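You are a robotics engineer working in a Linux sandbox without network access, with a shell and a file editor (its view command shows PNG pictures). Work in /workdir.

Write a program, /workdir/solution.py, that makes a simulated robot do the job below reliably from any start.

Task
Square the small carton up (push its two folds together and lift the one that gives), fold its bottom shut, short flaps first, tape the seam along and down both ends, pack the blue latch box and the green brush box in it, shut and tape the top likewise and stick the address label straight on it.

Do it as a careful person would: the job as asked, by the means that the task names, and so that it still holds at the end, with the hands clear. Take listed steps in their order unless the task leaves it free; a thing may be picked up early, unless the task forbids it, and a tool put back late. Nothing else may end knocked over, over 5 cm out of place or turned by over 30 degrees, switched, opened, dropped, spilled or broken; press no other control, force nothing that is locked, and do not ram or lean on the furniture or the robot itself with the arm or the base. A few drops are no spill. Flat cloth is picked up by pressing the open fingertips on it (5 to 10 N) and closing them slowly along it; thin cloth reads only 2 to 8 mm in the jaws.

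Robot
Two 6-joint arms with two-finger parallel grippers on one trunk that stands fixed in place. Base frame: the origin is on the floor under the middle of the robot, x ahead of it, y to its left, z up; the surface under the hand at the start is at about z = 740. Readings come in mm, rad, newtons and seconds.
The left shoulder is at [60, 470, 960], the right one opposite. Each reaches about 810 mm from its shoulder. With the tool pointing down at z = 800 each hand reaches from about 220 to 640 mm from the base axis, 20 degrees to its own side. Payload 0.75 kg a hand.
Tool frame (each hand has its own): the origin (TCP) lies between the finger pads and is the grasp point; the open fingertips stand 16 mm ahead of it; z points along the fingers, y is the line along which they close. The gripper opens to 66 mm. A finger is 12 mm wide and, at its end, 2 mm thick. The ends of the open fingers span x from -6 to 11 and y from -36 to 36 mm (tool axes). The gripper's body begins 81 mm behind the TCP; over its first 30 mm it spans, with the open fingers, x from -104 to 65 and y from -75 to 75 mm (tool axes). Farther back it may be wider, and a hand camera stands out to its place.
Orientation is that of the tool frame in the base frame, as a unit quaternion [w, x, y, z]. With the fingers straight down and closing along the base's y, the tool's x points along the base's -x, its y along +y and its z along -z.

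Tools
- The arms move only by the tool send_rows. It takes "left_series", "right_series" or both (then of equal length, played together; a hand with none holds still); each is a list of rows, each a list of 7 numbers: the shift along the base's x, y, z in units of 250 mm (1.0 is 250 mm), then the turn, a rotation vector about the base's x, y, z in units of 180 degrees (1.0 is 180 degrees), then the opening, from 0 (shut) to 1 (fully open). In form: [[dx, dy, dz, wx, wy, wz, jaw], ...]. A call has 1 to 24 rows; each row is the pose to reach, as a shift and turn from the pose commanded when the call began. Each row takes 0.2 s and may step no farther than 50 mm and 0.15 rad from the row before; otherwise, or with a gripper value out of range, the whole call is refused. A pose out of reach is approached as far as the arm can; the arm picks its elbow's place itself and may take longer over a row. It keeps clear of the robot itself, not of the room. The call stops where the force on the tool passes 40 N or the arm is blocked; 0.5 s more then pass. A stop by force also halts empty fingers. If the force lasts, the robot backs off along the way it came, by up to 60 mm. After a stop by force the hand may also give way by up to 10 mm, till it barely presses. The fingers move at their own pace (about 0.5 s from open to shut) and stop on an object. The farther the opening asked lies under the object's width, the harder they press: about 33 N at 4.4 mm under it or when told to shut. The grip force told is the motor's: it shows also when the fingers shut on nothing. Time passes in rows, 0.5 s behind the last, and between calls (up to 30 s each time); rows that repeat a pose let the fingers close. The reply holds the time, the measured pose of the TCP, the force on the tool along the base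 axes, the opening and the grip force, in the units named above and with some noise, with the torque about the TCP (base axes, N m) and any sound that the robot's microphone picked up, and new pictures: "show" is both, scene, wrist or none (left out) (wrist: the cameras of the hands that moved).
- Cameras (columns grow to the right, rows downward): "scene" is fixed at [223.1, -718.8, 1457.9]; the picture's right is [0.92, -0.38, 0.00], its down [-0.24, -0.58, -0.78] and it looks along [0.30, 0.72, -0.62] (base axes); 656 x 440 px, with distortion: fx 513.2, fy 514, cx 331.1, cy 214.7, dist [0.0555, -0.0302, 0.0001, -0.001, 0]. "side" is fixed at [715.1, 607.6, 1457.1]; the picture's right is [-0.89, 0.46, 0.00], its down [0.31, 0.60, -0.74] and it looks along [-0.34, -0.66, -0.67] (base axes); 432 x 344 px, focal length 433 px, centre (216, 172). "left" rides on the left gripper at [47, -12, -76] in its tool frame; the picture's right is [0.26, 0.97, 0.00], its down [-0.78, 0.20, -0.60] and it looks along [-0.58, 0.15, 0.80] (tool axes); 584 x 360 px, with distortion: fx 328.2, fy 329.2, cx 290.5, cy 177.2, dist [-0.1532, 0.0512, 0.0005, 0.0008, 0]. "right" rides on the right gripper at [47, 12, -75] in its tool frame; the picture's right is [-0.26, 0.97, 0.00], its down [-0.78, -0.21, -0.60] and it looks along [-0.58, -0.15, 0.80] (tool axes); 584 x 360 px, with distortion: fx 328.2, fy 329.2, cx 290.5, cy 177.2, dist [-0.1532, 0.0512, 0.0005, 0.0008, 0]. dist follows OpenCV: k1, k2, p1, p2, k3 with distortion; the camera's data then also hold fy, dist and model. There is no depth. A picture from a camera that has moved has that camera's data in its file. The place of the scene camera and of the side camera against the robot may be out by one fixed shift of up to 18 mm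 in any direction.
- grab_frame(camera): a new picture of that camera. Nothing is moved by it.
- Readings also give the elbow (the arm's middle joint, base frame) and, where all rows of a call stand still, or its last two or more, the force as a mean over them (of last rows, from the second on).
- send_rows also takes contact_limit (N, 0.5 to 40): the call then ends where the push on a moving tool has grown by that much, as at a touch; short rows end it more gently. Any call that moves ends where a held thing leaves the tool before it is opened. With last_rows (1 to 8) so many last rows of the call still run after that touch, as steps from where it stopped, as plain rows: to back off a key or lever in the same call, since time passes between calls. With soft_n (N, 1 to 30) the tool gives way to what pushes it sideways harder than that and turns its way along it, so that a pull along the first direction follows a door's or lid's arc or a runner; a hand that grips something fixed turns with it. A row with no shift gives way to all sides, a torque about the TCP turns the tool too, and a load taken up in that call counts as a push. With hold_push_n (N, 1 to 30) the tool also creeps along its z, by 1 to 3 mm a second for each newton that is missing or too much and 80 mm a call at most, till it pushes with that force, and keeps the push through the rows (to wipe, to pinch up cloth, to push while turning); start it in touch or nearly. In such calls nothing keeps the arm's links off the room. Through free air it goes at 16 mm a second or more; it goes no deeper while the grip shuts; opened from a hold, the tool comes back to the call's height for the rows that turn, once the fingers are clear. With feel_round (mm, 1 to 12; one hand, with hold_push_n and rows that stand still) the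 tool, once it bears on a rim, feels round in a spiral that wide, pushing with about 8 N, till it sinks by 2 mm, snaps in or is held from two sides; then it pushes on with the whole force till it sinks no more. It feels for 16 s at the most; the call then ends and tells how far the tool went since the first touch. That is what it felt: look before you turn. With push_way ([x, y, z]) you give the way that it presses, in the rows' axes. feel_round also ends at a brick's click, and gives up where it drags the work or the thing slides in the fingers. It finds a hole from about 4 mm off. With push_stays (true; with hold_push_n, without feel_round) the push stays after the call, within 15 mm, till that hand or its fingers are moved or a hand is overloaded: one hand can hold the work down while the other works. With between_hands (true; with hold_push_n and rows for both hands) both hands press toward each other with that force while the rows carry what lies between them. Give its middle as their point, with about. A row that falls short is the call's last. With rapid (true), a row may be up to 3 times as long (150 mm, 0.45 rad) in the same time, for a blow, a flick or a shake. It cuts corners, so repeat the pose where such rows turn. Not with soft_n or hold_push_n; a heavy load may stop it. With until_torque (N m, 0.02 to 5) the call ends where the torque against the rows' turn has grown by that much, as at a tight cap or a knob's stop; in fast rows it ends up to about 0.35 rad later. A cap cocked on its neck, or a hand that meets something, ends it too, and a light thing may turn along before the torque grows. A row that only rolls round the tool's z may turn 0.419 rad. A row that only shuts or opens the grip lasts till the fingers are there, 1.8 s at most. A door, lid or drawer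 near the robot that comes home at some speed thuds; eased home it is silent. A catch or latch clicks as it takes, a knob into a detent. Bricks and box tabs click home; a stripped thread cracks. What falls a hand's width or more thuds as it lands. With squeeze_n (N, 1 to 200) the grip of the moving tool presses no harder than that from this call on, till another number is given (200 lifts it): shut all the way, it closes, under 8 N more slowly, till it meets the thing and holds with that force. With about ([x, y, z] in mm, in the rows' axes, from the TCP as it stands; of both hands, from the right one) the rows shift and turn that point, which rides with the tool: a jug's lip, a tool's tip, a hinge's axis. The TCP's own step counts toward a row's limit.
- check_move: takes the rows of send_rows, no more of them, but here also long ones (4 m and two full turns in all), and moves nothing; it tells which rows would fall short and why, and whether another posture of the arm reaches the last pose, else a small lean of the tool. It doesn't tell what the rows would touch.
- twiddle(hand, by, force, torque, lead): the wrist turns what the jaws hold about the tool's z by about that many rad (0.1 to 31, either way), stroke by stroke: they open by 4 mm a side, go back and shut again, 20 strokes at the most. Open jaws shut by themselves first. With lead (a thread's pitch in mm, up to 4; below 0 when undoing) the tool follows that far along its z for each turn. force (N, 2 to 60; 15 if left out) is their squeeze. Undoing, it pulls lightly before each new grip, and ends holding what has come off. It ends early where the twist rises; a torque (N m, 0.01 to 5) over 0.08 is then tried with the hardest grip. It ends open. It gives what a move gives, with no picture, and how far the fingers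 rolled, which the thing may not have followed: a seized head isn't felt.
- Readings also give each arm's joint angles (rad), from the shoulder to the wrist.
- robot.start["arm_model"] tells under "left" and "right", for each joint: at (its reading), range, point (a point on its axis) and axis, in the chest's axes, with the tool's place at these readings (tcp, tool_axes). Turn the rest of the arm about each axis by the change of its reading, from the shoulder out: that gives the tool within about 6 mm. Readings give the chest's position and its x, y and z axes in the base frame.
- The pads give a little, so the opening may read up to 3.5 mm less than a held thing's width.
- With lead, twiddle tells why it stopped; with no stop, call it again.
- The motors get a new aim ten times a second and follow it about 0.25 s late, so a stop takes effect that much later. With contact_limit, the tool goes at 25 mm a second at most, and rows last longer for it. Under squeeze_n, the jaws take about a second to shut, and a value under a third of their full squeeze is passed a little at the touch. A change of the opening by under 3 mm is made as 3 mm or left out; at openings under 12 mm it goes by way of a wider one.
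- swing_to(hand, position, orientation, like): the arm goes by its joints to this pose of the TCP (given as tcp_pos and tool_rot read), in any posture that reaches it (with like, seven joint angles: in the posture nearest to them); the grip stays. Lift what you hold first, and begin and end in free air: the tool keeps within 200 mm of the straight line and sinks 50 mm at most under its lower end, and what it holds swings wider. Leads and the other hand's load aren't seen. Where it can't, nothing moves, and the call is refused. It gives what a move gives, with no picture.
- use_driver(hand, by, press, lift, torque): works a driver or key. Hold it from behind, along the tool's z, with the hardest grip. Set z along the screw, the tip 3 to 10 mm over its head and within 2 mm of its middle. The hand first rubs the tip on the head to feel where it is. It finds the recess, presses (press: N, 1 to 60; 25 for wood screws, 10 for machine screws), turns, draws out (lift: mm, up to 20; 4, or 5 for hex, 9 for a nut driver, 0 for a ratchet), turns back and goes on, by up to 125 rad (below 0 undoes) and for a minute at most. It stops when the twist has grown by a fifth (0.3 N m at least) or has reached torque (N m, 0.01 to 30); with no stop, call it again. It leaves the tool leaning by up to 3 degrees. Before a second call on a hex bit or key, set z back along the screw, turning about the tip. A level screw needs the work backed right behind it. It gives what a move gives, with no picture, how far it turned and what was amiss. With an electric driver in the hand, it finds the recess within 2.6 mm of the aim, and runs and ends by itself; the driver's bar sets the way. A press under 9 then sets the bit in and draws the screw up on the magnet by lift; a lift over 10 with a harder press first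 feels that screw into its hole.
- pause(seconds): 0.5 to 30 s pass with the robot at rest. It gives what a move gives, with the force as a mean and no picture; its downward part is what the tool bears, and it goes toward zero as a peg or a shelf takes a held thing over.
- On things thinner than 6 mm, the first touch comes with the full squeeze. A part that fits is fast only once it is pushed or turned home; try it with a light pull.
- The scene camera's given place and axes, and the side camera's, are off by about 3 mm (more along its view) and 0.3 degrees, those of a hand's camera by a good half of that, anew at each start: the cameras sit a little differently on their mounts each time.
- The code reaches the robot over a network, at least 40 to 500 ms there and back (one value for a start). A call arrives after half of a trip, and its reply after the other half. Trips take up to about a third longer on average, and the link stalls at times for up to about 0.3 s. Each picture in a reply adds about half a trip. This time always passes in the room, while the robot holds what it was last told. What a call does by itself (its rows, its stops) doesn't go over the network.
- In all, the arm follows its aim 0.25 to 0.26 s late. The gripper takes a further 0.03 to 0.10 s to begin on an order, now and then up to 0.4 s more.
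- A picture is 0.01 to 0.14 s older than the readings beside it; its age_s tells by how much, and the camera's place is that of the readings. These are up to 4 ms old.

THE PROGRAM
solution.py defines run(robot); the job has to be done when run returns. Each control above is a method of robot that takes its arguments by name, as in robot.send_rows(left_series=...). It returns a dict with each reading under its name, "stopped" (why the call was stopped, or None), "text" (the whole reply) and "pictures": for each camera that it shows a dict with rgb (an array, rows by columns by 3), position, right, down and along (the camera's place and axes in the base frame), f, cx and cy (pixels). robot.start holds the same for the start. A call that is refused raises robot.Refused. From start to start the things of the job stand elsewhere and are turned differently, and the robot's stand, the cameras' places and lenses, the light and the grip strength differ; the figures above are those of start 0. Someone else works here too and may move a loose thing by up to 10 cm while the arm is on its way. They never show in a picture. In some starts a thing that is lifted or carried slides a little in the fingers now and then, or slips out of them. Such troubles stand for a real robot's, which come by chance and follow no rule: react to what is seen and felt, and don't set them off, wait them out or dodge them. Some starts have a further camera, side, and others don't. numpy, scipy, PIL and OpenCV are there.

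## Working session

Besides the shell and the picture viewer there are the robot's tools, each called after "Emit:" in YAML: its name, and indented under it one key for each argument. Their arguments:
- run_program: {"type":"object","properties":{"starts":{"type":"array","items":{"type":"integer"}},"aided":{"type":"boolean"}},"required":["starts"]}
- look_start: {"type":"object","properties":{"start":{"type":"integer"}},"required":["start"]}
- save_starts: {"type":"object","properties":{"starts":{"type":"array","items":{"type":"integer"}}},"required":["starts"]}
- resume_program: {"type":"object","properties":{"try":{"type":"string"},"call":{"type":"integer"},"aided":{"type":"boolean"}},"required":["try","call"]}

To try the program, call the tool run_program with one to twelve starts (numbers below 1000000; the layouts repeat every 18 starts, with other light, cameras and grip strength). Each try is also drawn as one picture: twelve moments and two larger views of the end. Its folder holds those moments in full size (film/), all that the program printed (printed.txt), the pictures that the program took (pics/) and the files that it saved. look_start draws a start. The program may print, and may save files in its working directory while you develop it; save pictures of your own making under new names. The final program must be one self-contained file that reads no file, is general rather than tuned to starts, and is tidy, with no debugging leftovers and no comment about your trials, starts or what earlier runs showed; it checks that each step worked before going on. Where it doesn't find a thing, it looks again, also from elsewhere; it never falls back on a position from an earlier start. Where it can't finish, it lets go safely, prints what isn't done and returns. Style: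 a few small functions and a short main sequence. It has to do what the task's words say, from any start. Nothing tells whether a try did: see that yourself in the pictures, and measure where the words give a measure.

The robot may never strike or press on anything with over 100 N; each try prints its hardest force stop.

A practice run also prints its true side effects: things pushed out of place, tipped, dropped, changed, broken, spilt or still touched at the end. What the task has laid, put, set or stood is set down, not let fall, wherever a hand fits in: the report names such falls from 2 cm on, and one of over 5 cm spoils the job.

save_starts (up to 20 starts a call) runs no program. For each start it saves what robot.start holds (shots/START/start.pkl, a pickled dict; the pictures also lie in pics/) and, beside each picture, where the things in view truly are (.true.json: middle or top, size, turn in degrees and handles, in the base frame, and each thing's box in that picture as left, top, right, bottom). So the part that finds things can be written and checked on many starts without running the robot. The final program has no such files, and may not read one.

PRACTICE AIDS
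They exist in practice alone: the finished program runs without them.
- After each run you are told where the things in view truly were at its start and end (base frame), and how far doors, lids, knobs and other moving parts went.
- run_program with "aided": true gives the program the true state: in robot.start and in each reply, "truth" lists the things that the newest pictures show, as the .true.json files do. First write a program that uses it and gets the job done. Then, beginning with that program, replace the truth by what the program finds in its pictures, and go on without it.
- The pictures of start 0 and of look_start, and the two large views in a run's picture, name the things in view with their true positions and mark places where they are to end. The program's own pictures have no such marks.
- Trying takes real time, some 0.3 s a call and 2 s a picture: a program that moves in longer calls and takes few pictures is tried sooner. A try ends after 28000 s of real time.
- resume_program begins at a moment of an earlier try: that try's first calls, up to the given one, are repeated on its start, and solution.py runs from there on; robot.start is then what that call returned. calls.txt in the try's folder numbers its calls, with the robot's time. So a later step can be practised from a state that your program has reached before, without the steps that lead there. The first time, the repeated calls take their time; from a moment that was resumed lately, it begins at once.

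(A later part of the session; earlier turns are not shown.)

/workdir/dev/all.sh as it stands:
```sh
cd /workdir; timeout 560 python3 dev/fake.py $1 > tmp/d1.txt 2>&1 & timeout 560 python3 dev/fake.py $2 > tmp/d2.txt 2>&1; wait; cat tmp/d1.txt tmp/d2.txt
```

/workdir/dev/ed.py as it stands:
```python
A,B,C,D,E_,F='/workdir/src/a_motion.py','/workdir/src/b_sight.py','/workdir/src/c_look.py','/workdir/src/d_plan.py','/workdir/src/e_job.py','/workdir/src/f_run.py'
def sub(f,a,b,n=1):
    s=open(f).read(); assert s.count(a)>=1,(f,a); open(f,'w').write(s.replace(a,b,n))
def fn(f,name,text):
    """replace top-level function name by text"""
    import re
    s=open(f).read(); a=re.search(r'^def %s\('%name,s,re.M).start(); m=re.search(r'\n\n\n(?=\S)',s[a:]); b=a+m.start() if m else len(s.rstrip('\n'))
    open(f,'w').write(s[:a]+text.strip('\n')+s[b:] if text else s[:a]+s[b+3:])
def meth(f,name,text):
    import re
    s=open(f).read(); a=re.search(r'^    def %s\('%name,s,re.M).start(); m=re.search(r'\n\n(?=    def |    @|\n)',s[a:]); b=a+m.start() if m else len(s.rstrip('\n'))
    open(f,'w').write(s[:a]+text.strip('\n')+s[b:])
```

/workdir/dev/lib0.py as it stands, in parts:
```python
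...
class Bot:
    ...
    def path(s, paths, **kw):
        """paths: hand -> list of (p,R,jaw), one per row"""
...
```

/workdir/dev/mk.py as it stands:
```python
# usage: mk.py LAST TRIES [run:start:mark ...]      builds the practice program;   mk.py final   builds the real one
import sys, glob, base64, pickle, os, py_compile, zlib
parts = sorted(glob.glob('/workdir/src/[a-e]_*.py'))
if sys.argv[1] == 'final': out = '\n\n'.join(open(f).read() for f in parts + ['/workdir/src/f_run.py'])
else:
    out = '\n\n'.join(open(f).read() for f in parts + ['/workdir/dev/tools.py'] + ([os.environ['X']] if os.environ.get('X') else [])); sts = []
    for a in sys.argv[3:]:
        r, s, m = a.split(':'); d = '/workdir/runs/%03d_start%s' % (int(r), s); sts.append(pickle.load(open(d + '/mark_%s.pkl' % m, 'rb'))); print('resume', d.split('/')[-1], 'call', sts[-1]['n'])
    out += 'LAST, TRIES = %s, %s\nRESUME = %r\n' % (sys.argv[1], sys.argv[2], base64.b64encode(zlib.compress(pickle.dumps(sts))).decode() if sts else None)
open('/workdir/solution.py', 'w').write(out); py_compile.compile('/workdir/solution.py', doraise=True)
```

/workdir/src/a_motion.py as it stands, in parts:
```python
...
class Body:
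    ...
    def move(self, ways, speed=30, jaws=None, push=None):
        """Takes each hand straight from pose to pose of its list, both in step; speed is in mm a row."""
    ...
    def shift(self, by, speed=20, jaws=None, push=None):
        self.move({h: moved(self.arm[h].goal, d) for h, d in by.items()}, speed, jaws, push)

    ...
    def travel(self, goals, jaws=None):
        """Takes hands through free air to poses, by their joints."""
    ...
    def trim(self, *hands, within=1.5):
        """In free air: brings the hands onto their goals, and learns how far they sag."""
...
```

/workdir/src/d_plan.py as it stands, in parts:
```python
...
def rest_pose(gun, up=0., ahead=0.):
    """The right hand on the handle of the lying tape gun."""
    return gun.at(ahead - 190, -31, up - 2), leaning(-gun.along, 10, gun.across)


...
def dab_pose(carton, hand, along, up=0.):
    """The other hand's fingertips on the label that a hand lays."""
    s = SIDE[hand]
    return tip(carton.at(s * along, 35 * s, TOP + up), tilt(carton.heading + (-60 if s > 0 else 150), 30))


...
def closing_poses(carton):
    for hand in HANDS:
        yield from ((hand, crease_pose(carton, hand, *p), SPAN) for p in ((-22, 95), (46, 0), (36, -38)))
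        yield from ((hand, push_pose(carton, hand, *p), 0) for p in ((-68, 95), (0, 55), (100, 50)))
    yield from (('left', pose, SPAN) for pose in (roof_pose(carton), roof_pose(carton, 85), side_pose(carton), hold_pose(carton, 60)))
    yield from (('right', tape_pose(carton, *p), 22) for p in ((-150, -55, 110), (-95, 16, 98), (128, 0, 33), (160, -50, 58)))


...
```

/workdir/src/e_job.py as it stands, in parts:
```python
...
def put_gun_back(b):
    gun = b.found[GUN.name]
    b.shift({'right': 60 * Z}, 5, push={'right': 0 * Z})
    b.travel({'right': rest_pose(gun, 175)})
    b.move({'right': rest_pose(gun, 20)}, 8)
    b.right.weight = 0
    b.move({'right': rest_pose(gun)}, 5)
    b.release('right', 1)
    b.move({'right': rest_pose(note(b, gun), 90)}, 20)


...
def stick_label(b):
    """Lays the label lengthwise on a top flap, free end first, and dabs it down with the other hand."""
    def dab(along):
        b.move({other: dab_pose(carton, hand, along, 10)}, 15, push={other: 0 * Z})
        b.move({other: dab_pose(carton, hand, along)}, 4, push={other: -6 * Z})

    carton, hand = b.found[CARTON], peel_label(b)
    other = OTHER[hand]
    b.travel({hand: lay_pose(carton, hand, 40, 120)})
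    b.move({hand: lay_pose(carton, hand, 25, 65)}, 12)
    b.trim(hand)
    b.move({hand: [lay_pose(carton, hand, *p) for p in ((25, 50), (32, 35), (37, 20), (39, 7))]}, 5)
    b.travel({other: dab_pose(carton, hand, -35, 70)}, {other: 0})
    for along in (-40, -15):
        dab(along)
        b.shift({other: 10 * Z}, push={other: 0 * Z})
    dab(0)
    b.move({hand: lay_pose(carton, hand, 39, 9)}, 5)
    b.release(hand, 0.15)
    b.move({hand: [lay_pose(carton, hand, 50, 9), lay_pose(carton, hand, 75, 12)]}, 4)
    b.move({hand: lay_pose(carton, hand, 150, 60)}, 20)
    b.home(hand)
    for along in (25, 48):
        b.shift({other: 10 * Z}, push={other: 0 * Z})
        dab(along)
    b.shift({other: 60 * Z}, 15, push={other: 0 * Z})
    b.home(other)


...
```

```bash
cd /workdir && cat dev/tools.py; cat dev/fake.py
```

```text
import pickle, base64, time, traceback, zlib
np.set_printoptions(precision=1, suppress=True, linewidth=200)
LOG = open('log.txt', 'w'); DRY = False
def log(*a): print(*a, file=LOG, flush=True)
class Rec:
    def __init__(s, robot):
        s._r = robot; s.start = robot.start; s.Refused = robot.Refused; s.f = open('calls.pkl', 'wb'); s.n = 0; s.truth = {t['name']: t for t in robot.start.get('truth', [])}; s.last = robot.start; s.time = 0; s.body = None
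        pickle.dump(('start', {}, s.strip(robot.start), None), s.f)
    def strip(s, r): return {k: (v if k != 'pictures' else {c: {a: b for a, b in p.items() if a != 'rgb'} for c, p in v.items()}) for k, v in r.items()}
    def __getattr__(s, n):
        def f(**k):
            r = getattr(s._r, n)(**k); s.n += 1; s.last = r; s.time = r.get('time_s', s.time); b = s.body
            who = [(fr.name, fr.lineno) for fr in traceback.extract_stack(limit=9) if 'solution' in fr.filename]
            pickle.dump((n, k, s.strip(r), dict(n=s.n, who=who, cal={h: (a.offset, a.askew) for h, a in b.arm.items()})), s.f); s.f.flush()
            s.truth.update({t['name']: t for t in r.get('truth', [])})
            if r.get('stopped'): log('  #%d STOP' % s.n, r['stopped'][11:90])
            for l in r['text'].split('\n'):
                if 'heard' in l and l.replace('rip', '').strip(', ') != 'heard:': log('  #%d' % s.n, l[:60])
            return r
        return f
def cframe(T):
    A, P = [], []
    for n, d, h in (('left', vec(111.75, 0, 0), 46.7), ('right', vec(-111.75, 0, 0), 46.7), ('back', vec(0, 76.75, 0), 50.7), ('front', vec(0, -76.75, 0), 50.7)):
        w = T.get('small carton %s wall' % n if n != 'front' else 'small carton')
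        if w: A.append(d); P.append(w['centre'])
        for e, s in (('bottom', -1), ('top', 1)):
            f = T.get('small carton %s %s flap' % (n, e))
            if f: A.append(d + s * h * Z); P.append(f['pivot'])
    A, P = np.array(A), np.array(P, float)
    R = Rotation.align_vectors(P - P.mean(0), A - A.mean(0))[0].as_matrix()
    return P.mean(0) - R @ A.mean(0), R
def state(r):
    T = {t['name']: t for t in r.get('truth', [])}
    if not T or DRY: return ''
    f = lambda n: ('%d' % round(T['small carton ' + n]['now'])) if 'small carton ' + n in T else '?'
    w = f('left wall') if f('left wall') != '?' else f('right wall')
    s = 'w%s' % w + ''.join(' %s[%s]' % (e[0], ' '.join(f('%s %s flap' % (k, e)) for k in ('left', 'right', 'front', 'back'))) for e in ('bottom', 'top'))
    try:
        if w != '?' and abs(int(w) - 90) > 20: t = T['small carton']; return s + ' C(%d %d %d) h%d' % (*t['centre'], t['yaw'])
        c, R = cframe(T); return s + ' c(%.0f %.0f %.0f) h%.0f z%s' % (*c, math.degrees(math.atan2(R[1, 0], R[0, 0])) % 180, ('%+d' % round(R[2, 2]) if abs(R[2, 2]) > .9995 else R[2].round(2).tolist()))
    except Exception: return s
def iv(v): return '(' + ' '.join('%d' % round(x) for x in v) + ')'
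def caller(depth=3):
    st = [fr for fr in traceback.extract_stack(limit=12)[:-2] if 'solution' in fr.filename and fr.name not in ('shift', 'f', 'g', 'home', 'travel', 'trim', 'move', 'release')]
    return '%s:%d' % (st[-1].name, st[-1].lineno)
def spy():
    def wrap(name):
        old = getattr(Body, name)
        def g(b, *a, **k):
            r = old(b, *a, **k); hands = [a[0]] if name == 'grip' else list(a[0]) if name in ('move', 'travel') else []
            log('#%d %ds %s %s' % (b.robot.n, b.robot.time, name[0], caller()), *['%s%s e%s F%s g%.0f' % (h[0].upper(), iv(b.arm[h].where()), iv(b.arm[h].miss), iv(b.arm[h].force), b.arm[h].gap) for h in hands], state(b.robot.last))
            return r
        setattr(Body, name, g)
    for n in ('move', 'travel', 'grip'): wrap(n)
    G = globals(); old_match = G['match']
    def g(views, guess):
        thing, seen = old_match(views, guess); T = B0.robot.truth; k = thing.kind
        t = T.get({'blue box': 'blue latch box', 'green box': 'green brush box', 'label': 'address label', 'tape gun': 'yellow tape gun', 'leaflet': 'carton leaflet'}.get(k.name))
        log('   SEE', k.name, 'guess', iv(guess.place), '->', thing.place, thing.angles if len(thing.angles) else '', seen, '%.2f %d' % agreement(views, k.colours, solids_of(thing)), t and ('true', t['centre'], t['yaw'], t.get('tilt')) or state(B0.robot.last))
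        return thing, seen
    if not DRY: G['match'] = g
def pack_thing(t): return dict(centre=t.centre, heading=t.heading, half=t.half, kind=t.kind and [n for n in KINDS if globals()[n] is t.kind][0], angles=t.angles)
def unpack_thing(d): return Thing(**dict(d, kind=d['kind'] and globals()[d['kind']]))
KINDS = 'BLUE GREEN LABEL GUN LEAFLET LYING INVERTED UPRIGHT'.split()
def mark(b, name, step):
    st = dict(n=b.robot.n, step=step, truth=b.robot.truth, arms={h: dict(a.__dict__) for h, a in b.arm.items()}, things={k: pack_thing(t) for k, t in b.things.items()}, found={k: pack_thing(t) for k, t in b.found.items()},
              other={k: v for k, v in b.__dict__.items() if k in ('front', 'edge')}, places={k: pack_thing(v) for k, v in b.__dict__.items() if k in ('work', 'packing')})
    pickle.dump(st, open('mark_%s.pkl' % name, 'wb')); log('== mark', name, 'call', b.robot.n, JOB[step][0] if step < len(JOB) else 'end')
def begin(robot):
    global B0
    spy(); rec = Rec(robot)
    if not RESUME: b = B0 = rec.body = Body(rec); return b, 0
    p = robot.start['left_tcp_pos'] + robot.start['right_tcp_pos'] if isinstance(robot.start['left_tcp_pos'], list) else np.r_[robot.start['left_tcp_pos'], robot.start['right_tcp_pos']]
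    sts = pickle.loads(zlib.decompress(base64.b64decode(RESUME)))
    st = min(sts, key=lambda s: np.abs(np.r_[s['arms']['left']['reading'][0], s['arms']['right']['reading'][0]] - p).sum())
    b = B0 = rec.body = Body.__new__(Body); b.robot, b.heard, b.arm = rec, '', {}
    for h in HANDS: b.arm[h] = Arm.__new__(Arm); b.arm[h].__dict__.update(st['arms'][h]); setattr(b, h, b.arm[h])
    b.things, b.found = ({k: unpack_thing(d) for k, d in st[n].items()} for n in ('things', 'found'))
    b.__dict__.update(st['other']); b.__dict__.update({k: unpack_thing(d) for k, d in st['places'].items()}); rec.n = st['n']; rec.truth = {**st['truth'], **rec.truth}
    return b, st['step']
def run(robot):
    b, first = begin(robot)
    try:
        for i in range(first, min(LAST + 1, len(JOB))):
            if i > first: b.wait(.5); mark(b, str(i), i)
            if DRY: robot.tag = str(i)
            for b.tries in range(TRIES):
                try: JOB[i][1](b); break
                except Failed as e:
                    log('FAILED', JOB[i][0], ':', e)
                    if not DRY: b.robot.grab_frame(camera='scene')
                    if b.tries == TRIES - 1: return
                    let_go(b)
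            if i == 0: log('cal', *[np.degrees(a.offset) for a in b.arm.values()], b.front, b.edge)
            if i == 1: log('plan', b.work.place, b.packing.place)
            if not DRY: b.robot.grab_frame(camera='scene')
        b.wait(.5); mark(b, str(i + 1), i + 1); log('DONE')
    except Exception:
        log(traceback.format_exc())
        if DRY: raise
"""A perfect robot for dry runs."""
import sys, os, pickle, importlib.util, numpy as np
from scipy.spatial.transform import Rotation
sys.path.insert(0, '/workdir/dev'); os.chdir('/workdir/tmp')
from layouts import layout
spec = importlib.util.spec_from_file_location('sol', '/workdir/solution.py'); S = importlib.util.module_from_spec(spec); spec.loader.exec_module(S); S.DRY = True
import traceback; JOBLINE = open('/workdir/solution.py').read().split('def take_box')[0].count('\n')
def links(h, q):
    s = -S.SIDE[h]; e = S.SHOULDER[h] + S.rz(s * q[0]) @ S.ry(q[1]) @ S.vec(60, 0, 300); p, R = S.forward(h, q); w = p - 200 * R[:, 2]
    return np.linspace(e, w, 8)
class Fake:
    class Refused(Exception): pass
    def __init__(s, n, truth=None, verbose=False):
        s.start = pickle.load(open('/workdir/shots/%d/start.pkl' % n, 'rb')); s.t = s.n = 0; s.verbose = verbose; s.W = {}; s.tag = ''; s.extra = None
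        s.truth = list((truth or layout(n)).values()); s.told, s.q, s.jaw = {}, {}, {}
        for h in S.HANDS:
            a = S.Arm(h, s.start); s.told[h], s.q[h], s.jaw[h] = a.told, a.q - S.droop(h, a.q), 1.
        s.start = dict(s.start, truth=s.truth)
    def reply(s):
        r = dict(time_s=s.t, stopped=None, text='', pictures={}, truth=s.truth)
        for h in S.HANDS:
            q = s.q[h] + S.droop(h, s.q[h]); p, R = S.forward(h, q); x, y, z, w = Rotation.from_matrix(R).as_quat()
            r.update({h + '_tcp_pos': list(p), h + '_tool_rot': [w, x, y, z], h + '_joint angles': list(np.insert(q, 2, 0)), h + '_finger_gap': 66 * s.jaw[h], h + '_contact_force': [0, 0, 0], h + '_wrist_torque': [0, 0, 0]})
        return r
    def warn(s, key, v):
        if v > 0: key = s.tag + ':' + [f.name + str(f.lineno) for f in traceback.extract_stack() if 'solution' in f.filename and f.lineno > JOBLINE and f.name not in ('f', 'g', 'roll', '<lambda>')][-1] + ':' + key; s.W[key] = max(s.W.get(key, 0), round(float(v)))
    def send_rows(s, left_series=None, right_series=None, **k):
        s.n += 1; ser = {h: r for h, r in (('left', left_series), ('right', right_series)) if r}; base = dict(s.told)
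        n = len(next(iter(ser.values()))); assert n <= 24
        for i in range(n):
            for h, rows in ser.items():
                r = np.array(rows[i]); p, R = base[h][0] + 250 * r[:3], S.turn(r[3:6] * np.pi) @ base[h][1]; assert 0 <= r[6] <= 1
                assert np.linalg.norm(p - s.told[h][0]) <= 50.01 and np.linalg.norm(S.rotvec(R @ s.told[h][1].T)) <= .1501
                q = S.inverse(h, (p, R), s.q[h]); s.warn(h[0] + 'jump', np.degrees(np.abs(q - s.q[h]).max()) - 28)
                s.told[h], s.q[h], s.jaw[h] = (p, R), q, r[6]
                s.warn(h[0] + 'reach', np.linalg.norm(p - S.HAND * R[:, 2] - S.SHOULDER[h]) - 601)
                for j in range(6): s.warn('%sq%d' % (h[0], j + 1), np.degrees(max(S.LOW[j] - q[j], q[j] - S.HIGH[j])) + 1)
                s.warn(h[0] + 'sing', 8 - np.degrees(q[4]))
            P = {h: S.hull(S.forward(h, s.q[h] + S.droop(h, s.q[h])), 66 * s.jaw[h]) for h in S.HANDS}; L = {h: links(h, s.q[h]) for h in S.HANDS}
            D = lambda a, b: np.linalg.norm(a[:, None] - b[None], axis=2).min()
            s.warn('hands', 18 - D(P['left'], P['right'])); s.warn('links', 50 - min(D(P['left'], L['right']), D(L['left'], P['right']), D(L['left'], L['right']) - 30))
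            for h in ser: s.warn(h[0] + 'plinth', 8 - S.PLINTH.distance(P[h])); s.warn(h[0] + 'table', 748 - P[h][16:, 2].min())
            if s.extra: s.extra(s, P, ser)
        s.t += .2 * n + .9
        if s.verbose: print('#%d' % s.n, s.tag, *['%s%s' % (h[0], np.degrees(s.q[h]).round().astype(int)) for h in ser])
        return s.reply()
    def grab_frame(s, camera): s.n += 1; return dict(text='', pictures={}, truth=s.truth)
    def pause(s, seconds): s.n += 1; s.t += seconds; return s.reply()
from scene import scene
S.check = lambda *a: None; S.snap = lambda b, h: None; S.match = S.recognise = lambda v, g: (g, True); S.agreement = lambda *a: (1, 999)
Fake.heard = 'heard: rip, snap'
_reply = Fake.reply
Fake.reply = lambda s: dict(_reply(s), text='heard: rip' + (', snap' if s.n % 3 == 0 else ''))
def extra(s, P, ser):
    b = S.B0
    for h in ser:
        pose = S.forward(h, s.q[h] + S.droop(h, s.q[h])); L = pose[0] + b.arm[h].load @ pose[1].T; pts = np.vstack([P[h], L])
        for k, t in b.things.items():
            if k in ('carton', 'plinth', 'label') or k == 'tape gun' and s.tag in ('6', '12') or k == 'feeder' and s.tag == '13' and b.arm[h].pose[0][2] < 850 and t.distance(b.arm[h].pose[0]) < 40: continue
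            s.warn(h[0] + ' ' + k, 5 - t.distance(pts if k not in ('blue box', 'green box', 'tape gun') or s.tag not in {'blue box': ('1', '10'), 'green box': ('1', '9'), 'tape gun': ('6', '12')}[k] else np.vstack([P[h][16:], L])))
if __name__ == '__main__':
    spy = S.spy
    for n in map(int, sys.argv[1].split(',')):
        f = Fake(n, verbose=len(sys.argv) > 2); f.extra = extra
        S.JOB = (('find', lambda b: (scene(S, b, n), b.home(*S.HANDS))),) + S.JOB[1:]; S.RESUME = None
        S.HOLD=3; S.run(f); S.spy = lambda: None; b = S.B0
        print(n, '%d s, %d calls' % (f.t, f.n), 'W', b.work.place, 'P', b.packing.place[:2], ' '.join('%s=%d' % kv for kv in f.W.items()))
```

```bash
cd /workdir && cat > tmp/p.py <<'EOF'
import sys; sys.path.insert(0,'/workdir/dev')
from ed import *
sub(D, "((-150, -55, 110), (-95, 16, 98), (128, 0, 33), (160, -50, 58))", "((-150, -55, 110), (-95, 16, 98), (138, 10, 33), (160, -50, 58))")
sub(E_, "b.shift({'right': 60 * Z}, 5, push={'right': 0 * Z})\n    b.travel({'right': rest_pose(gun, 175)})", "b.shift({'right': 40 * Z}, 5, push={'right': 0 * Z})\n    b.travel({'right': rest_pose(gun, 175)})")
sub(E_, """    def dab(along):
        b.move({other: dab_pose(carton, hand, along, 10)}, 15, push={other: 0 * Z})
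        b.move({other: dab_pose(carton, hand, along)}, 4, push={other: -6 * Z})
""", """    def dab(along):
        b.move({other: dab_pose(carton, hand, along, 18)}, 15)
        b.move({other: dab_pose(carton, hand, along)}, 4, push={other: -6 * Z})

    def lift():
        b.shift({other: 22 * Z}, 8, push={other: 0 * Z})
""")
sub(E_, """    for along in (-40, -15):
        dab(along)
        b.shift({other: 10 * Z}, push={other: 0 * Z})
""", """    b.trim(other)
    for along in (-40, -15):
        dab(along)
        lift()
""")
sub(E_, """        b.shift({other: 10 * Z}, push={other: 0 * Z})
        dab(along)
""", """        lift()
        dab(along)
""")
EOF
python3 tmp/p.py && python3 dev/mk.py 13 1 && bash dev/all.sh 13,8 17,0
```

```text
13 1068 s, 385 calls W [ 370. -115.  137.] P [330.   5.] 2:raise_fold1204:l feeder=2 6:put_gun_back1376:rreach=3 10:set_box1123:lreach=4 13:peel_label1519:l feeder=2
8 1084 s, 385 calls W [ 370. -115.  137.] P [330.   5.] 6:tape1455:rreach=4 7:turn_over1488:r tape gun=9 10:set_box1123:lreach=4 12:tape1455:rreach=4 13:peel_label1519:l feeder=4
17 1039 s, 373 calls W [ 380. -115.  137.] P [360.   5.] 3:stand_up1252:rplinth=1 3:stand_up1254:rplinth=2 6:put_gun_back1376:rreach=2 10:set_box1123:lreach=4 10:set_box1124:lreach=4 10:set_box1124:lq2=0 10:set_box1126:lreach=4 10:set_box1126:lq2=1 10:set_box1127:lreach=4 10:set_box1128:lreach=4 10:set_box1130:lreach=4 10:set_box1131:lreach=4 10:set_box1132:lreach=4 11:fold_short_flaps1319:lreach=4 13:peel_label1519:l feeder=4
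0 1092 s, 399 calls W [ 370. -115.  137.] P [330.   5.] 3:stand_up1252:rplinth=4 3:stand_up1254:rplinth=8 7:turn_over1488:r tape gun=8 10:set_box1123:lreach=4 13:peel_label1519:l feeder=2
```

Emit:
run_program:
  starts: [8,17,13,0]
  aided: true

```text
start 8: the program ran to its end; ended at 427 s after 173 calls; force stops 0; side effects: spares carton left is still touched; spares carton left bottom is still touched; spares carton right bottom is still touched; picture: runs/050_start8/film.png
truly, at the start (base frame, mm): small carton middle [467.0, -36.0, 742.0], turned -80.0 degrees; blue latch box middle [465.0, 303.0, 760.0], turned 170.0 degrees; small carton inside top [423.0, -43.0, 818.0], turned -80.0 degrees; green brush box middle [332.0, 185.0, 756.0], turned 129.0 degrees; address label middle [636.0, 162.0, 815.0], turned -85.0 degrees; small carton front bottom flap middle [379.0, -51.0, 742.0], turned to 0.0 degrees (shut 90.0, open 0.0); small carton back bottom flap middle [406.0, -199.0, 751.0], turned to 0.0 degrees (shut 90.0, open 0.0); small carton left bottom flap middle [377.0, -16.0, 748.0], turned to 0.0 degrees (shut 90.0, open 0.0); small carton right bottom flap middle [416.0, -233.0, 744.0], turned to -0.0 degrees (shut 90.0, open 0.0); small carton back wall middle [493.0, -183.0, 751.0], turned to 178.0 degrees (shut 90.0, open 0.0); small carton left wall middle [461.0, -1.0, 748.0], turned to 2.0 degrees (shut 90.0, open 0.0); small carton right wall middle [500.0, -218.0, 744.0], turned to 2.0 degrees (shut 90.0, open 0.0); small carton left top flap middle [544.0, 14.0, 748.0], turned to 0.0 degrees (shut 90.0, open 0.0); small carton front top flap middle [554.0, -20.0, 742.0], turned to 0.0 degrees (shut 90.0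, open 0.0); small carton back top flap middle [581.0, -167.0, 751.0], turned to 0.0 degrees (shut 90.0, open 0.0); label feeder middle [662.0, 165.0, 777.0], turned -85.0 degrees
truly, at the end (base frame, mm): small carton middle [428.0, -57.0, 866.0], turned 139.0 degrees; blue latch box middle [465.0, 303.0, 760.0], turned 170.0 degrees; small carton inside top [378.0, -116.0, 911.0], turned 139.0 degrees; green brush box middle [314.0, 217.0, 756.0], turned 120.0 degrees; address label middle [636.0, 162.0, 815.0], turned -85.0 degrees; small carton left bottom flap middle [434.0, -162.0, 902.0], turned to 106.4 degrees (shut 90.0, open 0.0); small carton right bottom flap middle [314.0, -62.0, 891.0], turned to 125.6 degrees (shut 90.0, open 0.0); small carton right wall middle [291.0, -41.0, 866.0], turned to 87.5 degrees (shut 90.0, open 0.0); small carton left wall middle [460.0, -187.0, 866.0], turned to 87.5 degrees (shut 90.0, open 0.0); small carton right top flap middle [291.0, -41.0, 782.0], turned to -0.0 degrees (shut 90.0, open 0.0); small carton back wall middle [323.0, -170.0, 866.0], turned to 92.5 degrees (shut 90.0, open 0.0); small carton left top flap middle [460.0, -187.0, 782.0], turned to -0.0 degrees (shut 90.0, open 0.0); small carton front bottom flap middle [442.0, -41.0, 949.0], turned to -34.3 degrees (shut 90.0, open 0.0); small carton back bottom flap middle [309.0, -187.0, 948.0], turned to -35.7 degrees (shut 90.0, open 0.0); small carton front top flap middle [428.0, -58.0, 778.0], turned to 1.1 degrees (shut 90.0, open 0.0); small carton back top flap middle [323.0, -170.0, 778.0], turned to -0.6 degrees (shut 90.0, open 0.0)
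truly, parts that move: small carton front bottom flap turns from 90 (shut) to 0 (open) degrees: 0 at the start, -65.6 to 0.3 on the way, -34.3 at the end; small carton back bottom flap turns from 90 (shut) to 0 (open) degrees: 0 at the start, -68.1 to 0.4 on the way, -35.7 at the end; small carton left bottom flap turns from 90 (shut) to 0 (open) degrees: 0 at the start, 0 to 162.2 on the way, 106.4 at the end; small carton right bottom flap turns from 90 (shut) to 0 (open) degrees: -0 at the start, -5.4 to 125.7 on the way, 125.6 at the end; small carton back wall turns from 90 (shut) to 0 (open) degrees: 178 at the start, 45 to 178 on the way, 92.5 at the end; small carton left wall turns from 90 (shut) to 0 (open) degrees: 2 at the start, 2 to 135 on the way, 87.5 at the end; small carton right wall turns from 90 (shut) to 0 (open) degrees: 2 at the start, 2 to 135 on the way, 87.5 at the end; small carton left top flap turns from 90 (shut) to 0 (open) degrees: 0 at the start, 0 to 0 on the way, -0 at the end

start 17: the program ran to its end; ended at 832 s after 330 calls; force stops 0; side effects: brush box is still touched; spares carton right top is still touched; picture: runs/050_start17/film.png
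truly, at the start (base frame, mm): small carton middle [400.0, -125.0, 742.0], turned -77.0 degrees; blue latch box middle [422.0, 107.0, 760.0], turned 121.0 degrees; small carton inside top [357.0, -135.0, 818.0], turned -77.0 degrees; green brush box middle [515.0, 225.0, 756.0], turned -126.0 degrees; address label middle [633.0, 80.0, 815.0], turned -127.0 degrees; small carton left bottom flap middle [309.0, -110.0, 748.0], turned to 0.0 degrees (shut 90.0, open 0.0); small carton front bottom flap middle [314.0, -145.0, 742.0], turned to 0.0 degrees (shut 90.0, open 0.0); small carton left wall middle [392.0, -90.0, 748.0], turned to 2.0 degrees (shut 90.0, open 0.0); small carton back bottom flap middle [348.0, -291.0, 751.0], turned to 0.0 degrees (shut 90.0, open 0.0); small carton back wall middle [435.0, -270.0, 751.0], turned to 178.0 degrees (shut 90.0, open 0.0); small carton left top flap middle [475.0, -71.0, 748.0], turned to 0.0 degrees (shut 90.0, open 0.0); small carton right bottom flap middle [360.0, -324.0, 744.0], turned to -0.0 degrees (shut 90.0, open 0.0); small carton front top flap middle [487.0, -104.0, 742.0], turned to 0.0 degrees (shut 90.0, open 0.0); small carton right wall middle [443.0, -305.0, 744.0], turned to 2.0 degrees (shut 90.0, open 0.0); small carton back top flap middle [521.0, -250.0, 751.0], turned to 0.0 degrees (shut 90.0, open 0.0); label feeder middle [654.0, 64.0, 777.0], turned -127.0 degrees
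truly, at the end (base frame, mm): small carton middle [315.0, -4.0, 826.0], turned 144.0 degrees; blue latch box middle [388.0, 245.0, 760.0], turned 90.0 degrees; small carton inside top [375.0, 52.0, 792.0], turned 144.0 degrees; green brush box middle [350.0, 38.0, 804.0], turned 147.0 degrees; address label middle [633.0, 80.0, 815.0], turned -127.0 degrees; small carton front bottom flap middle [355.0, 19.0, 783.0], turned to 90.2 degrees (shut 90.0, open 0.0); small carton back bottom flap middle [394.0, 87.0, 787.0], turned to 90.2 degrees (shut 90.0, open 0.0); small carton left bottom flap middle [427.0, 12.0, 818.0], turned to 89.9 degrees (shut 90.0, open 0.0); small carton right bottom flap middle [319.0, 95.0, 759.0], turned to 89.9 degrees (shut 90.0, open 0.0); small carton back wall middle [396.0, 126.0, 837.0], turned to 92.5 degrees (shut 90.0, open 0.0); small carton left wall middle [438.0, 1.0, 876.0], turned to 87.5 degrees (shut 90.0, open 0.0); small carton right top flap middle [275.0, 114.0, 858.0], turned to 64.5 degrees (shut 90.0, open 0.0); small carton right wall middle [273.0, 121.0, 786.0], turned to 87.5 degrees (shut 90.0, open 0.0); small carton front top flap middle [272.0, -9.0, 899.0], turned to -34.4 degrees (shut 90.0, open 0.0); small carton left top flap middle [406.0, 14.0, 954.0], turned to 0.0 degrees (shut 90.0, open 0.0); small carton back top flap middle [376.0, 156.0, 914.0], turned to -33.4 degrees (shut 90.0, open 0.0)
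truly, parts that move: small carton left bottom flap turns from 90 (shut) to 0 (open) degrees: 0 at the start, 0 to 158.7 on the way, 89.9 at the end; small carton front bottom flap turns from 90 (shut) to 0 (open) degrees: 0 at the start, -63.7 to 90.4 on the way, 90.2 at the end; small carton left wall turns from 90 (shut) to 0 (open) degrees: 2 at the start, 2 to 135 on the way, 87.5 at the end; small carton back bottom flap turns from 90 (shut) to 0 (open) degrees: 0 at the start, -67.6 to 90.4 on the way, 90.2 at the end; small carton back wall turns from 90 (shut) to 0 (open) degrees: 178 at the start, 45 to 178 on the way, 92.5 at the end; small carton left top flap turns from 90 (shut) to 0 (open) degrees: 0 at the start, 0 to 0 on the way, 0 at the end; small carton right bottom flap turns from 90 (shut) to 0 (open) degrees: -0 at the start, -4.6 to 157.4 on the way, 89.9 at the end; small carton front top flap turns from 90 (shut) to 0 (open) degrees: 0 at the start, -65.5 to 3.5 on the way, -34.4 at the end

start 13: the program ran to its end; ended at 368 s after 127 calls; force stops 0; side effects: spares carton right is still touched; spares carton left bottom is still touched; picture: runs/050_start13/film.png
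truly, at the start (base frame, mm): small carton middle [445.0, -55.0, 742.0], turned -90.0 degrees; blue latch box middle [562.0, 100.0, 760.0], turned -76.0 degrees; small carton inside top [400.0, -55.0, 818.0], turned -90.0 degrees; green brush box middle [321.0, 248.0, 756.0], turned -106.0 degrees; address label middle [550.0, 220.0, 815.0], turned -90.0 degrees; label feeder middle [576.0, 220.0, 777.0], turned -90.0 degrees; small carton back bottom flap middle [356.0, -205.0, 751.0], turned to 0.0 degrees (shut 90.0, open 0.0); small carton front bottom flap middle [356.0, -55.0, 742.0], turned to 0.0 degrees (shut 90.0, open 0.0); small carton left bottom flap middle [360.0, -20.0, 748.0], turned to 0.0 degrees (shut 90.0, open 0.0); small carton left wall middle [445.0, -20.0, 748.0], turned to 2.0 degrees (shut 90.0, open 0.0); small carton back wall middle [445.0, -205.0, 751.0], turned to 178.0 degrees (shut 90.0, open 0.0); small carton left top flap middle [530.0, -20.0, 748.0], turned to 0.0 degrees (shut 90.0, open 0.0); small carton back top flap middle [534.0, -205.0, 751.0], turned to 0.0 degrees (shut 90.0, open 0.0); small carton front top flap middle [534.0, -55.0, 742.0], turned to 0.0 degrees (shut 90.0, open 0.0)
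truly, at the end (base frame, mm): small carton middle [266.0, -221.0, 955.0], turned -133.0 degrees; blue latch box middle [430.0, 309.0, 760.0], turned -59.0 degrees; small carton inside top [181.0, -199.0, 951.0], turned -133.0 degrees; green brush box middle [321.0, 248.0, 756.0], turned -106.0 degrees; address label middle [550.0, 220.0, 815.0], turned -90.0 degrees; small carton right wall middle [204.0, -177.0, 1077.0], turned to 81.7 degrees (shut 90.0, open 0.0); small carton back wall middle [156.0, -117.0, 977.0], turned to 98.3 degrees (shut 90.0, open 0.0); small carton right bottom flap middle [145.0, -238.0, 1069.0], turned to 0.0 degrees (shut 90.0, open 0.0); small carton right top flap middle [263.0, -117.0, 1086.0], turned to 0.0 degrees (shut 90.0, open 0.0); small carton back bottom flap middle [94.0, -180.0, 968.0], turned to 0.0 degrees (shut 90.0, open 0.0); small carton back top flap middle [218.0, -53.0, 986.0], turned to 0.0 degrees (shut 90.0, open 0.0); small carton front bottom flap middle [204.0, -284.0, 946.0], turned to 0.6 degrees (shut 90.0, open 0.0); small carton front top flap middle [328.0, -158.0, 964.0], turned to 1.0 degrees (shut 90.0, open 0.0); small carton left wall middle [219.0, -161.0, 855.0], turned to 81.7 degrees (shut 90.0, open 0.0); small carton left bottom flap middle [160.0, -221.0, 846.0], turned to 0.5 degrees (shut 90.0, open 0.0); small carton left top flap middle [278.0, -100.0, 864.0], turned to 0.9 degrees (shut 90.0, open 0.0)
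truly, parts that move: small carton back bottom flap turns from 90 (shut) to 0 (open) degrees: 0 at the start, 0 to 0 on the way, 0 at the end; small carton front bottom flap turns from 90 (shut) to 0 (open) degrees: 0 at the start, 0 to 0.6 on the way, 0.6 at the end; small carton left bottom flap turns from 90 (shut) to 0 (open) degrees: 0 at the start, 0 to 0.5 on the way, 0.5 at the end; small carton left wall turns from 90 (shut) to 0 (open) degrees: 2 at the start, 2 to 135 on the way, 81.7 at the end; small carton back wall turns from 90 (shut) to 0 (open) degrees: 178 at the start, 45 to 178 on the way, 98.3 at the end; small carton left top flap turns from 90 (shut) to 0 (open) degrees: 0 at the start, 0 to 0.9 on the way, 0.9 at the end; small carton back top flap turns from 90 (shut) to 0 (open) degrees: 0 at the start, 0 to 0 on the way, 0 at the end; small carton front top flap turns from 90 (shut) to 0 (open) degrees: 0 at the start, 0 to 1.1 on the way, 1 at the end

start 0: the program ran to its end; ended at 258 s after 95 calls; force stops 0; side effects: latch box is still touched; picture: runs/050_start0/film.png
truly, at the start (base frame, mm): small carton middle [287.0, 16.0, 742.0], turned -87.0 degrees; blue latch box middle [537.0, 102.0, 760.0], turned -81.0 degrees; small carton inside top [242.0, 14.0, 818.0], turned -87.0 degrees; green brush box middle [317.0, 254.0, 756.0], turned -62.0 degrees; address label middle [548.0, 232.0, 815.0], turned -72.0 degrees; small carton left wall middle [285.0, 51.0, 748.0], turned to 2.0 degrees (shut 90.0, open 0.0); small carton back wall middle [295.0, -133.0, 751.0], turned to 178.0 degrees (shut 90.0, open 0.0); small carton front bottom flap middle [198.0, 11.0, 742.0], turned to 0.0 degrees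 (shut 90.0, open 0.0); small carton left bottom flap middle [200.0, 46.0, 748.0], turned to 0.0 degrees (shut 90.0, open 0.0); small carton back bottom flap middle [207.0, -139.0, 751.0], turned to 0.0 degrees (shut 90.0, open 0.0); small carton front top flap middle [375.0, 21.0, 742.0], turned to 0.0 degrees (shut 90.0, open 0.0); small carton left top flap middle [370.0, 56.0, 748.0], turned to 0.0 degrees (shut 90.0, open 0.0); small carton back top flap middle [384.0, -128.0, 751.0], turned to 0.0 degrees (shut 90.0, open 0.0); small carton right wall middle [297.0, -169.0, 744.0], turned to 2.0 degrees (shut 90.0, open 0.0); small carton right bottom flap middle [212.0, -173.0, 744.0], turned to -0.0 degrees (shut 90.0, open 0.0); small carton right top flap middle [382.0, -164.0, 744.0], turned to -0.0 degrees (shut 90.0, open 0.0)
truly, at the end (base frame, mm): small carton middle [287.0, 16.0, 742.0], turned -87.0 degrees; blue latch box middle [447.0, 313.0, 760.0], turned -61.0 degrees; small carton inside top [242.0, 14.0, 818.0], turned -87.0 degrees; green brush box middle [293.0, 303.0, 756.0], turned -61.0 degrees; address label middle [548.0, 232.0, 815.0], turned -72.0 degrees; label feeder middle [573.0, 240.0, 777.0], turned -72.0 degrees; small carton left top flap middle [370.0, 56.0, 748.0], turned to 0.0 degrees (shut 90.0, open 0.0); yellow tape gun middle [421.0, -468.0, 769.0], turned 34.0 degrees; small carton front top flap middle [375.0, 21.0, 742.0], turned to 0.0 degrees (shut 90.0, open 0.0); small carton left wall middle [285.0, 51.0, 748.0], turned to 2.0 degrees (shut 90.0, open 0.0); small carton right wall middle [297.0, -169.0, 744.0], turned to 2.0 degrees (shut 90.0, open 0.0); small carton right bottom flap middle [212.0, -173.0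, 744.0], turned to -0.0 degrees (shut 90.0, open 0.0); small carton right top flap middle [382.0, -164.0, 744.0], turned to -0.0 degrees (shut 90.0, open 0.0); small carton back wall middle [295.0, -133.0, 751.0], turned to 178.0 degrees (shut 90.0, open 0.0); small carton left bottom flap middle [200.0, 46.0, 748.0], turned to 0.0 degrees (shut 90.0, open 0.0); small carton back bottom flap middle [207.0, -139.0, 751.0], turned to 0.0 degrees (shut 90.0, open 0.0)
truly, parts that move: small carton left wall turns from 90 (shut) to 0 (open) degrees: 2 at the start, 2 to 2 on the way, 2 at the end; small carton back wall turns from 90 (shut) to 0 (open) degrees: 178 at the start, 178 to 178 on the way, 178 at the end; small carton front bottom flap turns from 90 (shut) to 0 (open) degrees: 0 at the start, 0 to 0 on the way, 0 at the end; small carton left bottom flap turns from 90 (shut) to 0 (open) degrees: 0 at the start, 0 to 0 on the way, 0 at the end; small carton back bottom flap turns from 90 (shut) to 0 (open) degrees: 0 at the start, 0 to 0 on the way, 0 at the end; small carton front top flap turns from 90 (shut) to 0 (open) degrees: 0 at the start, 0 to 0 on the way, 0 at the end; small carton left top flap turns from 90 (shut) to 0 (open) degrees: 0 at the start, 0 to 0 on the way, 0 at the end; small carton back top flap turns from 90 (shut) to 0 (open) degrees: 0 at the start, 0 to 0 on the way, 0 at the end
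```

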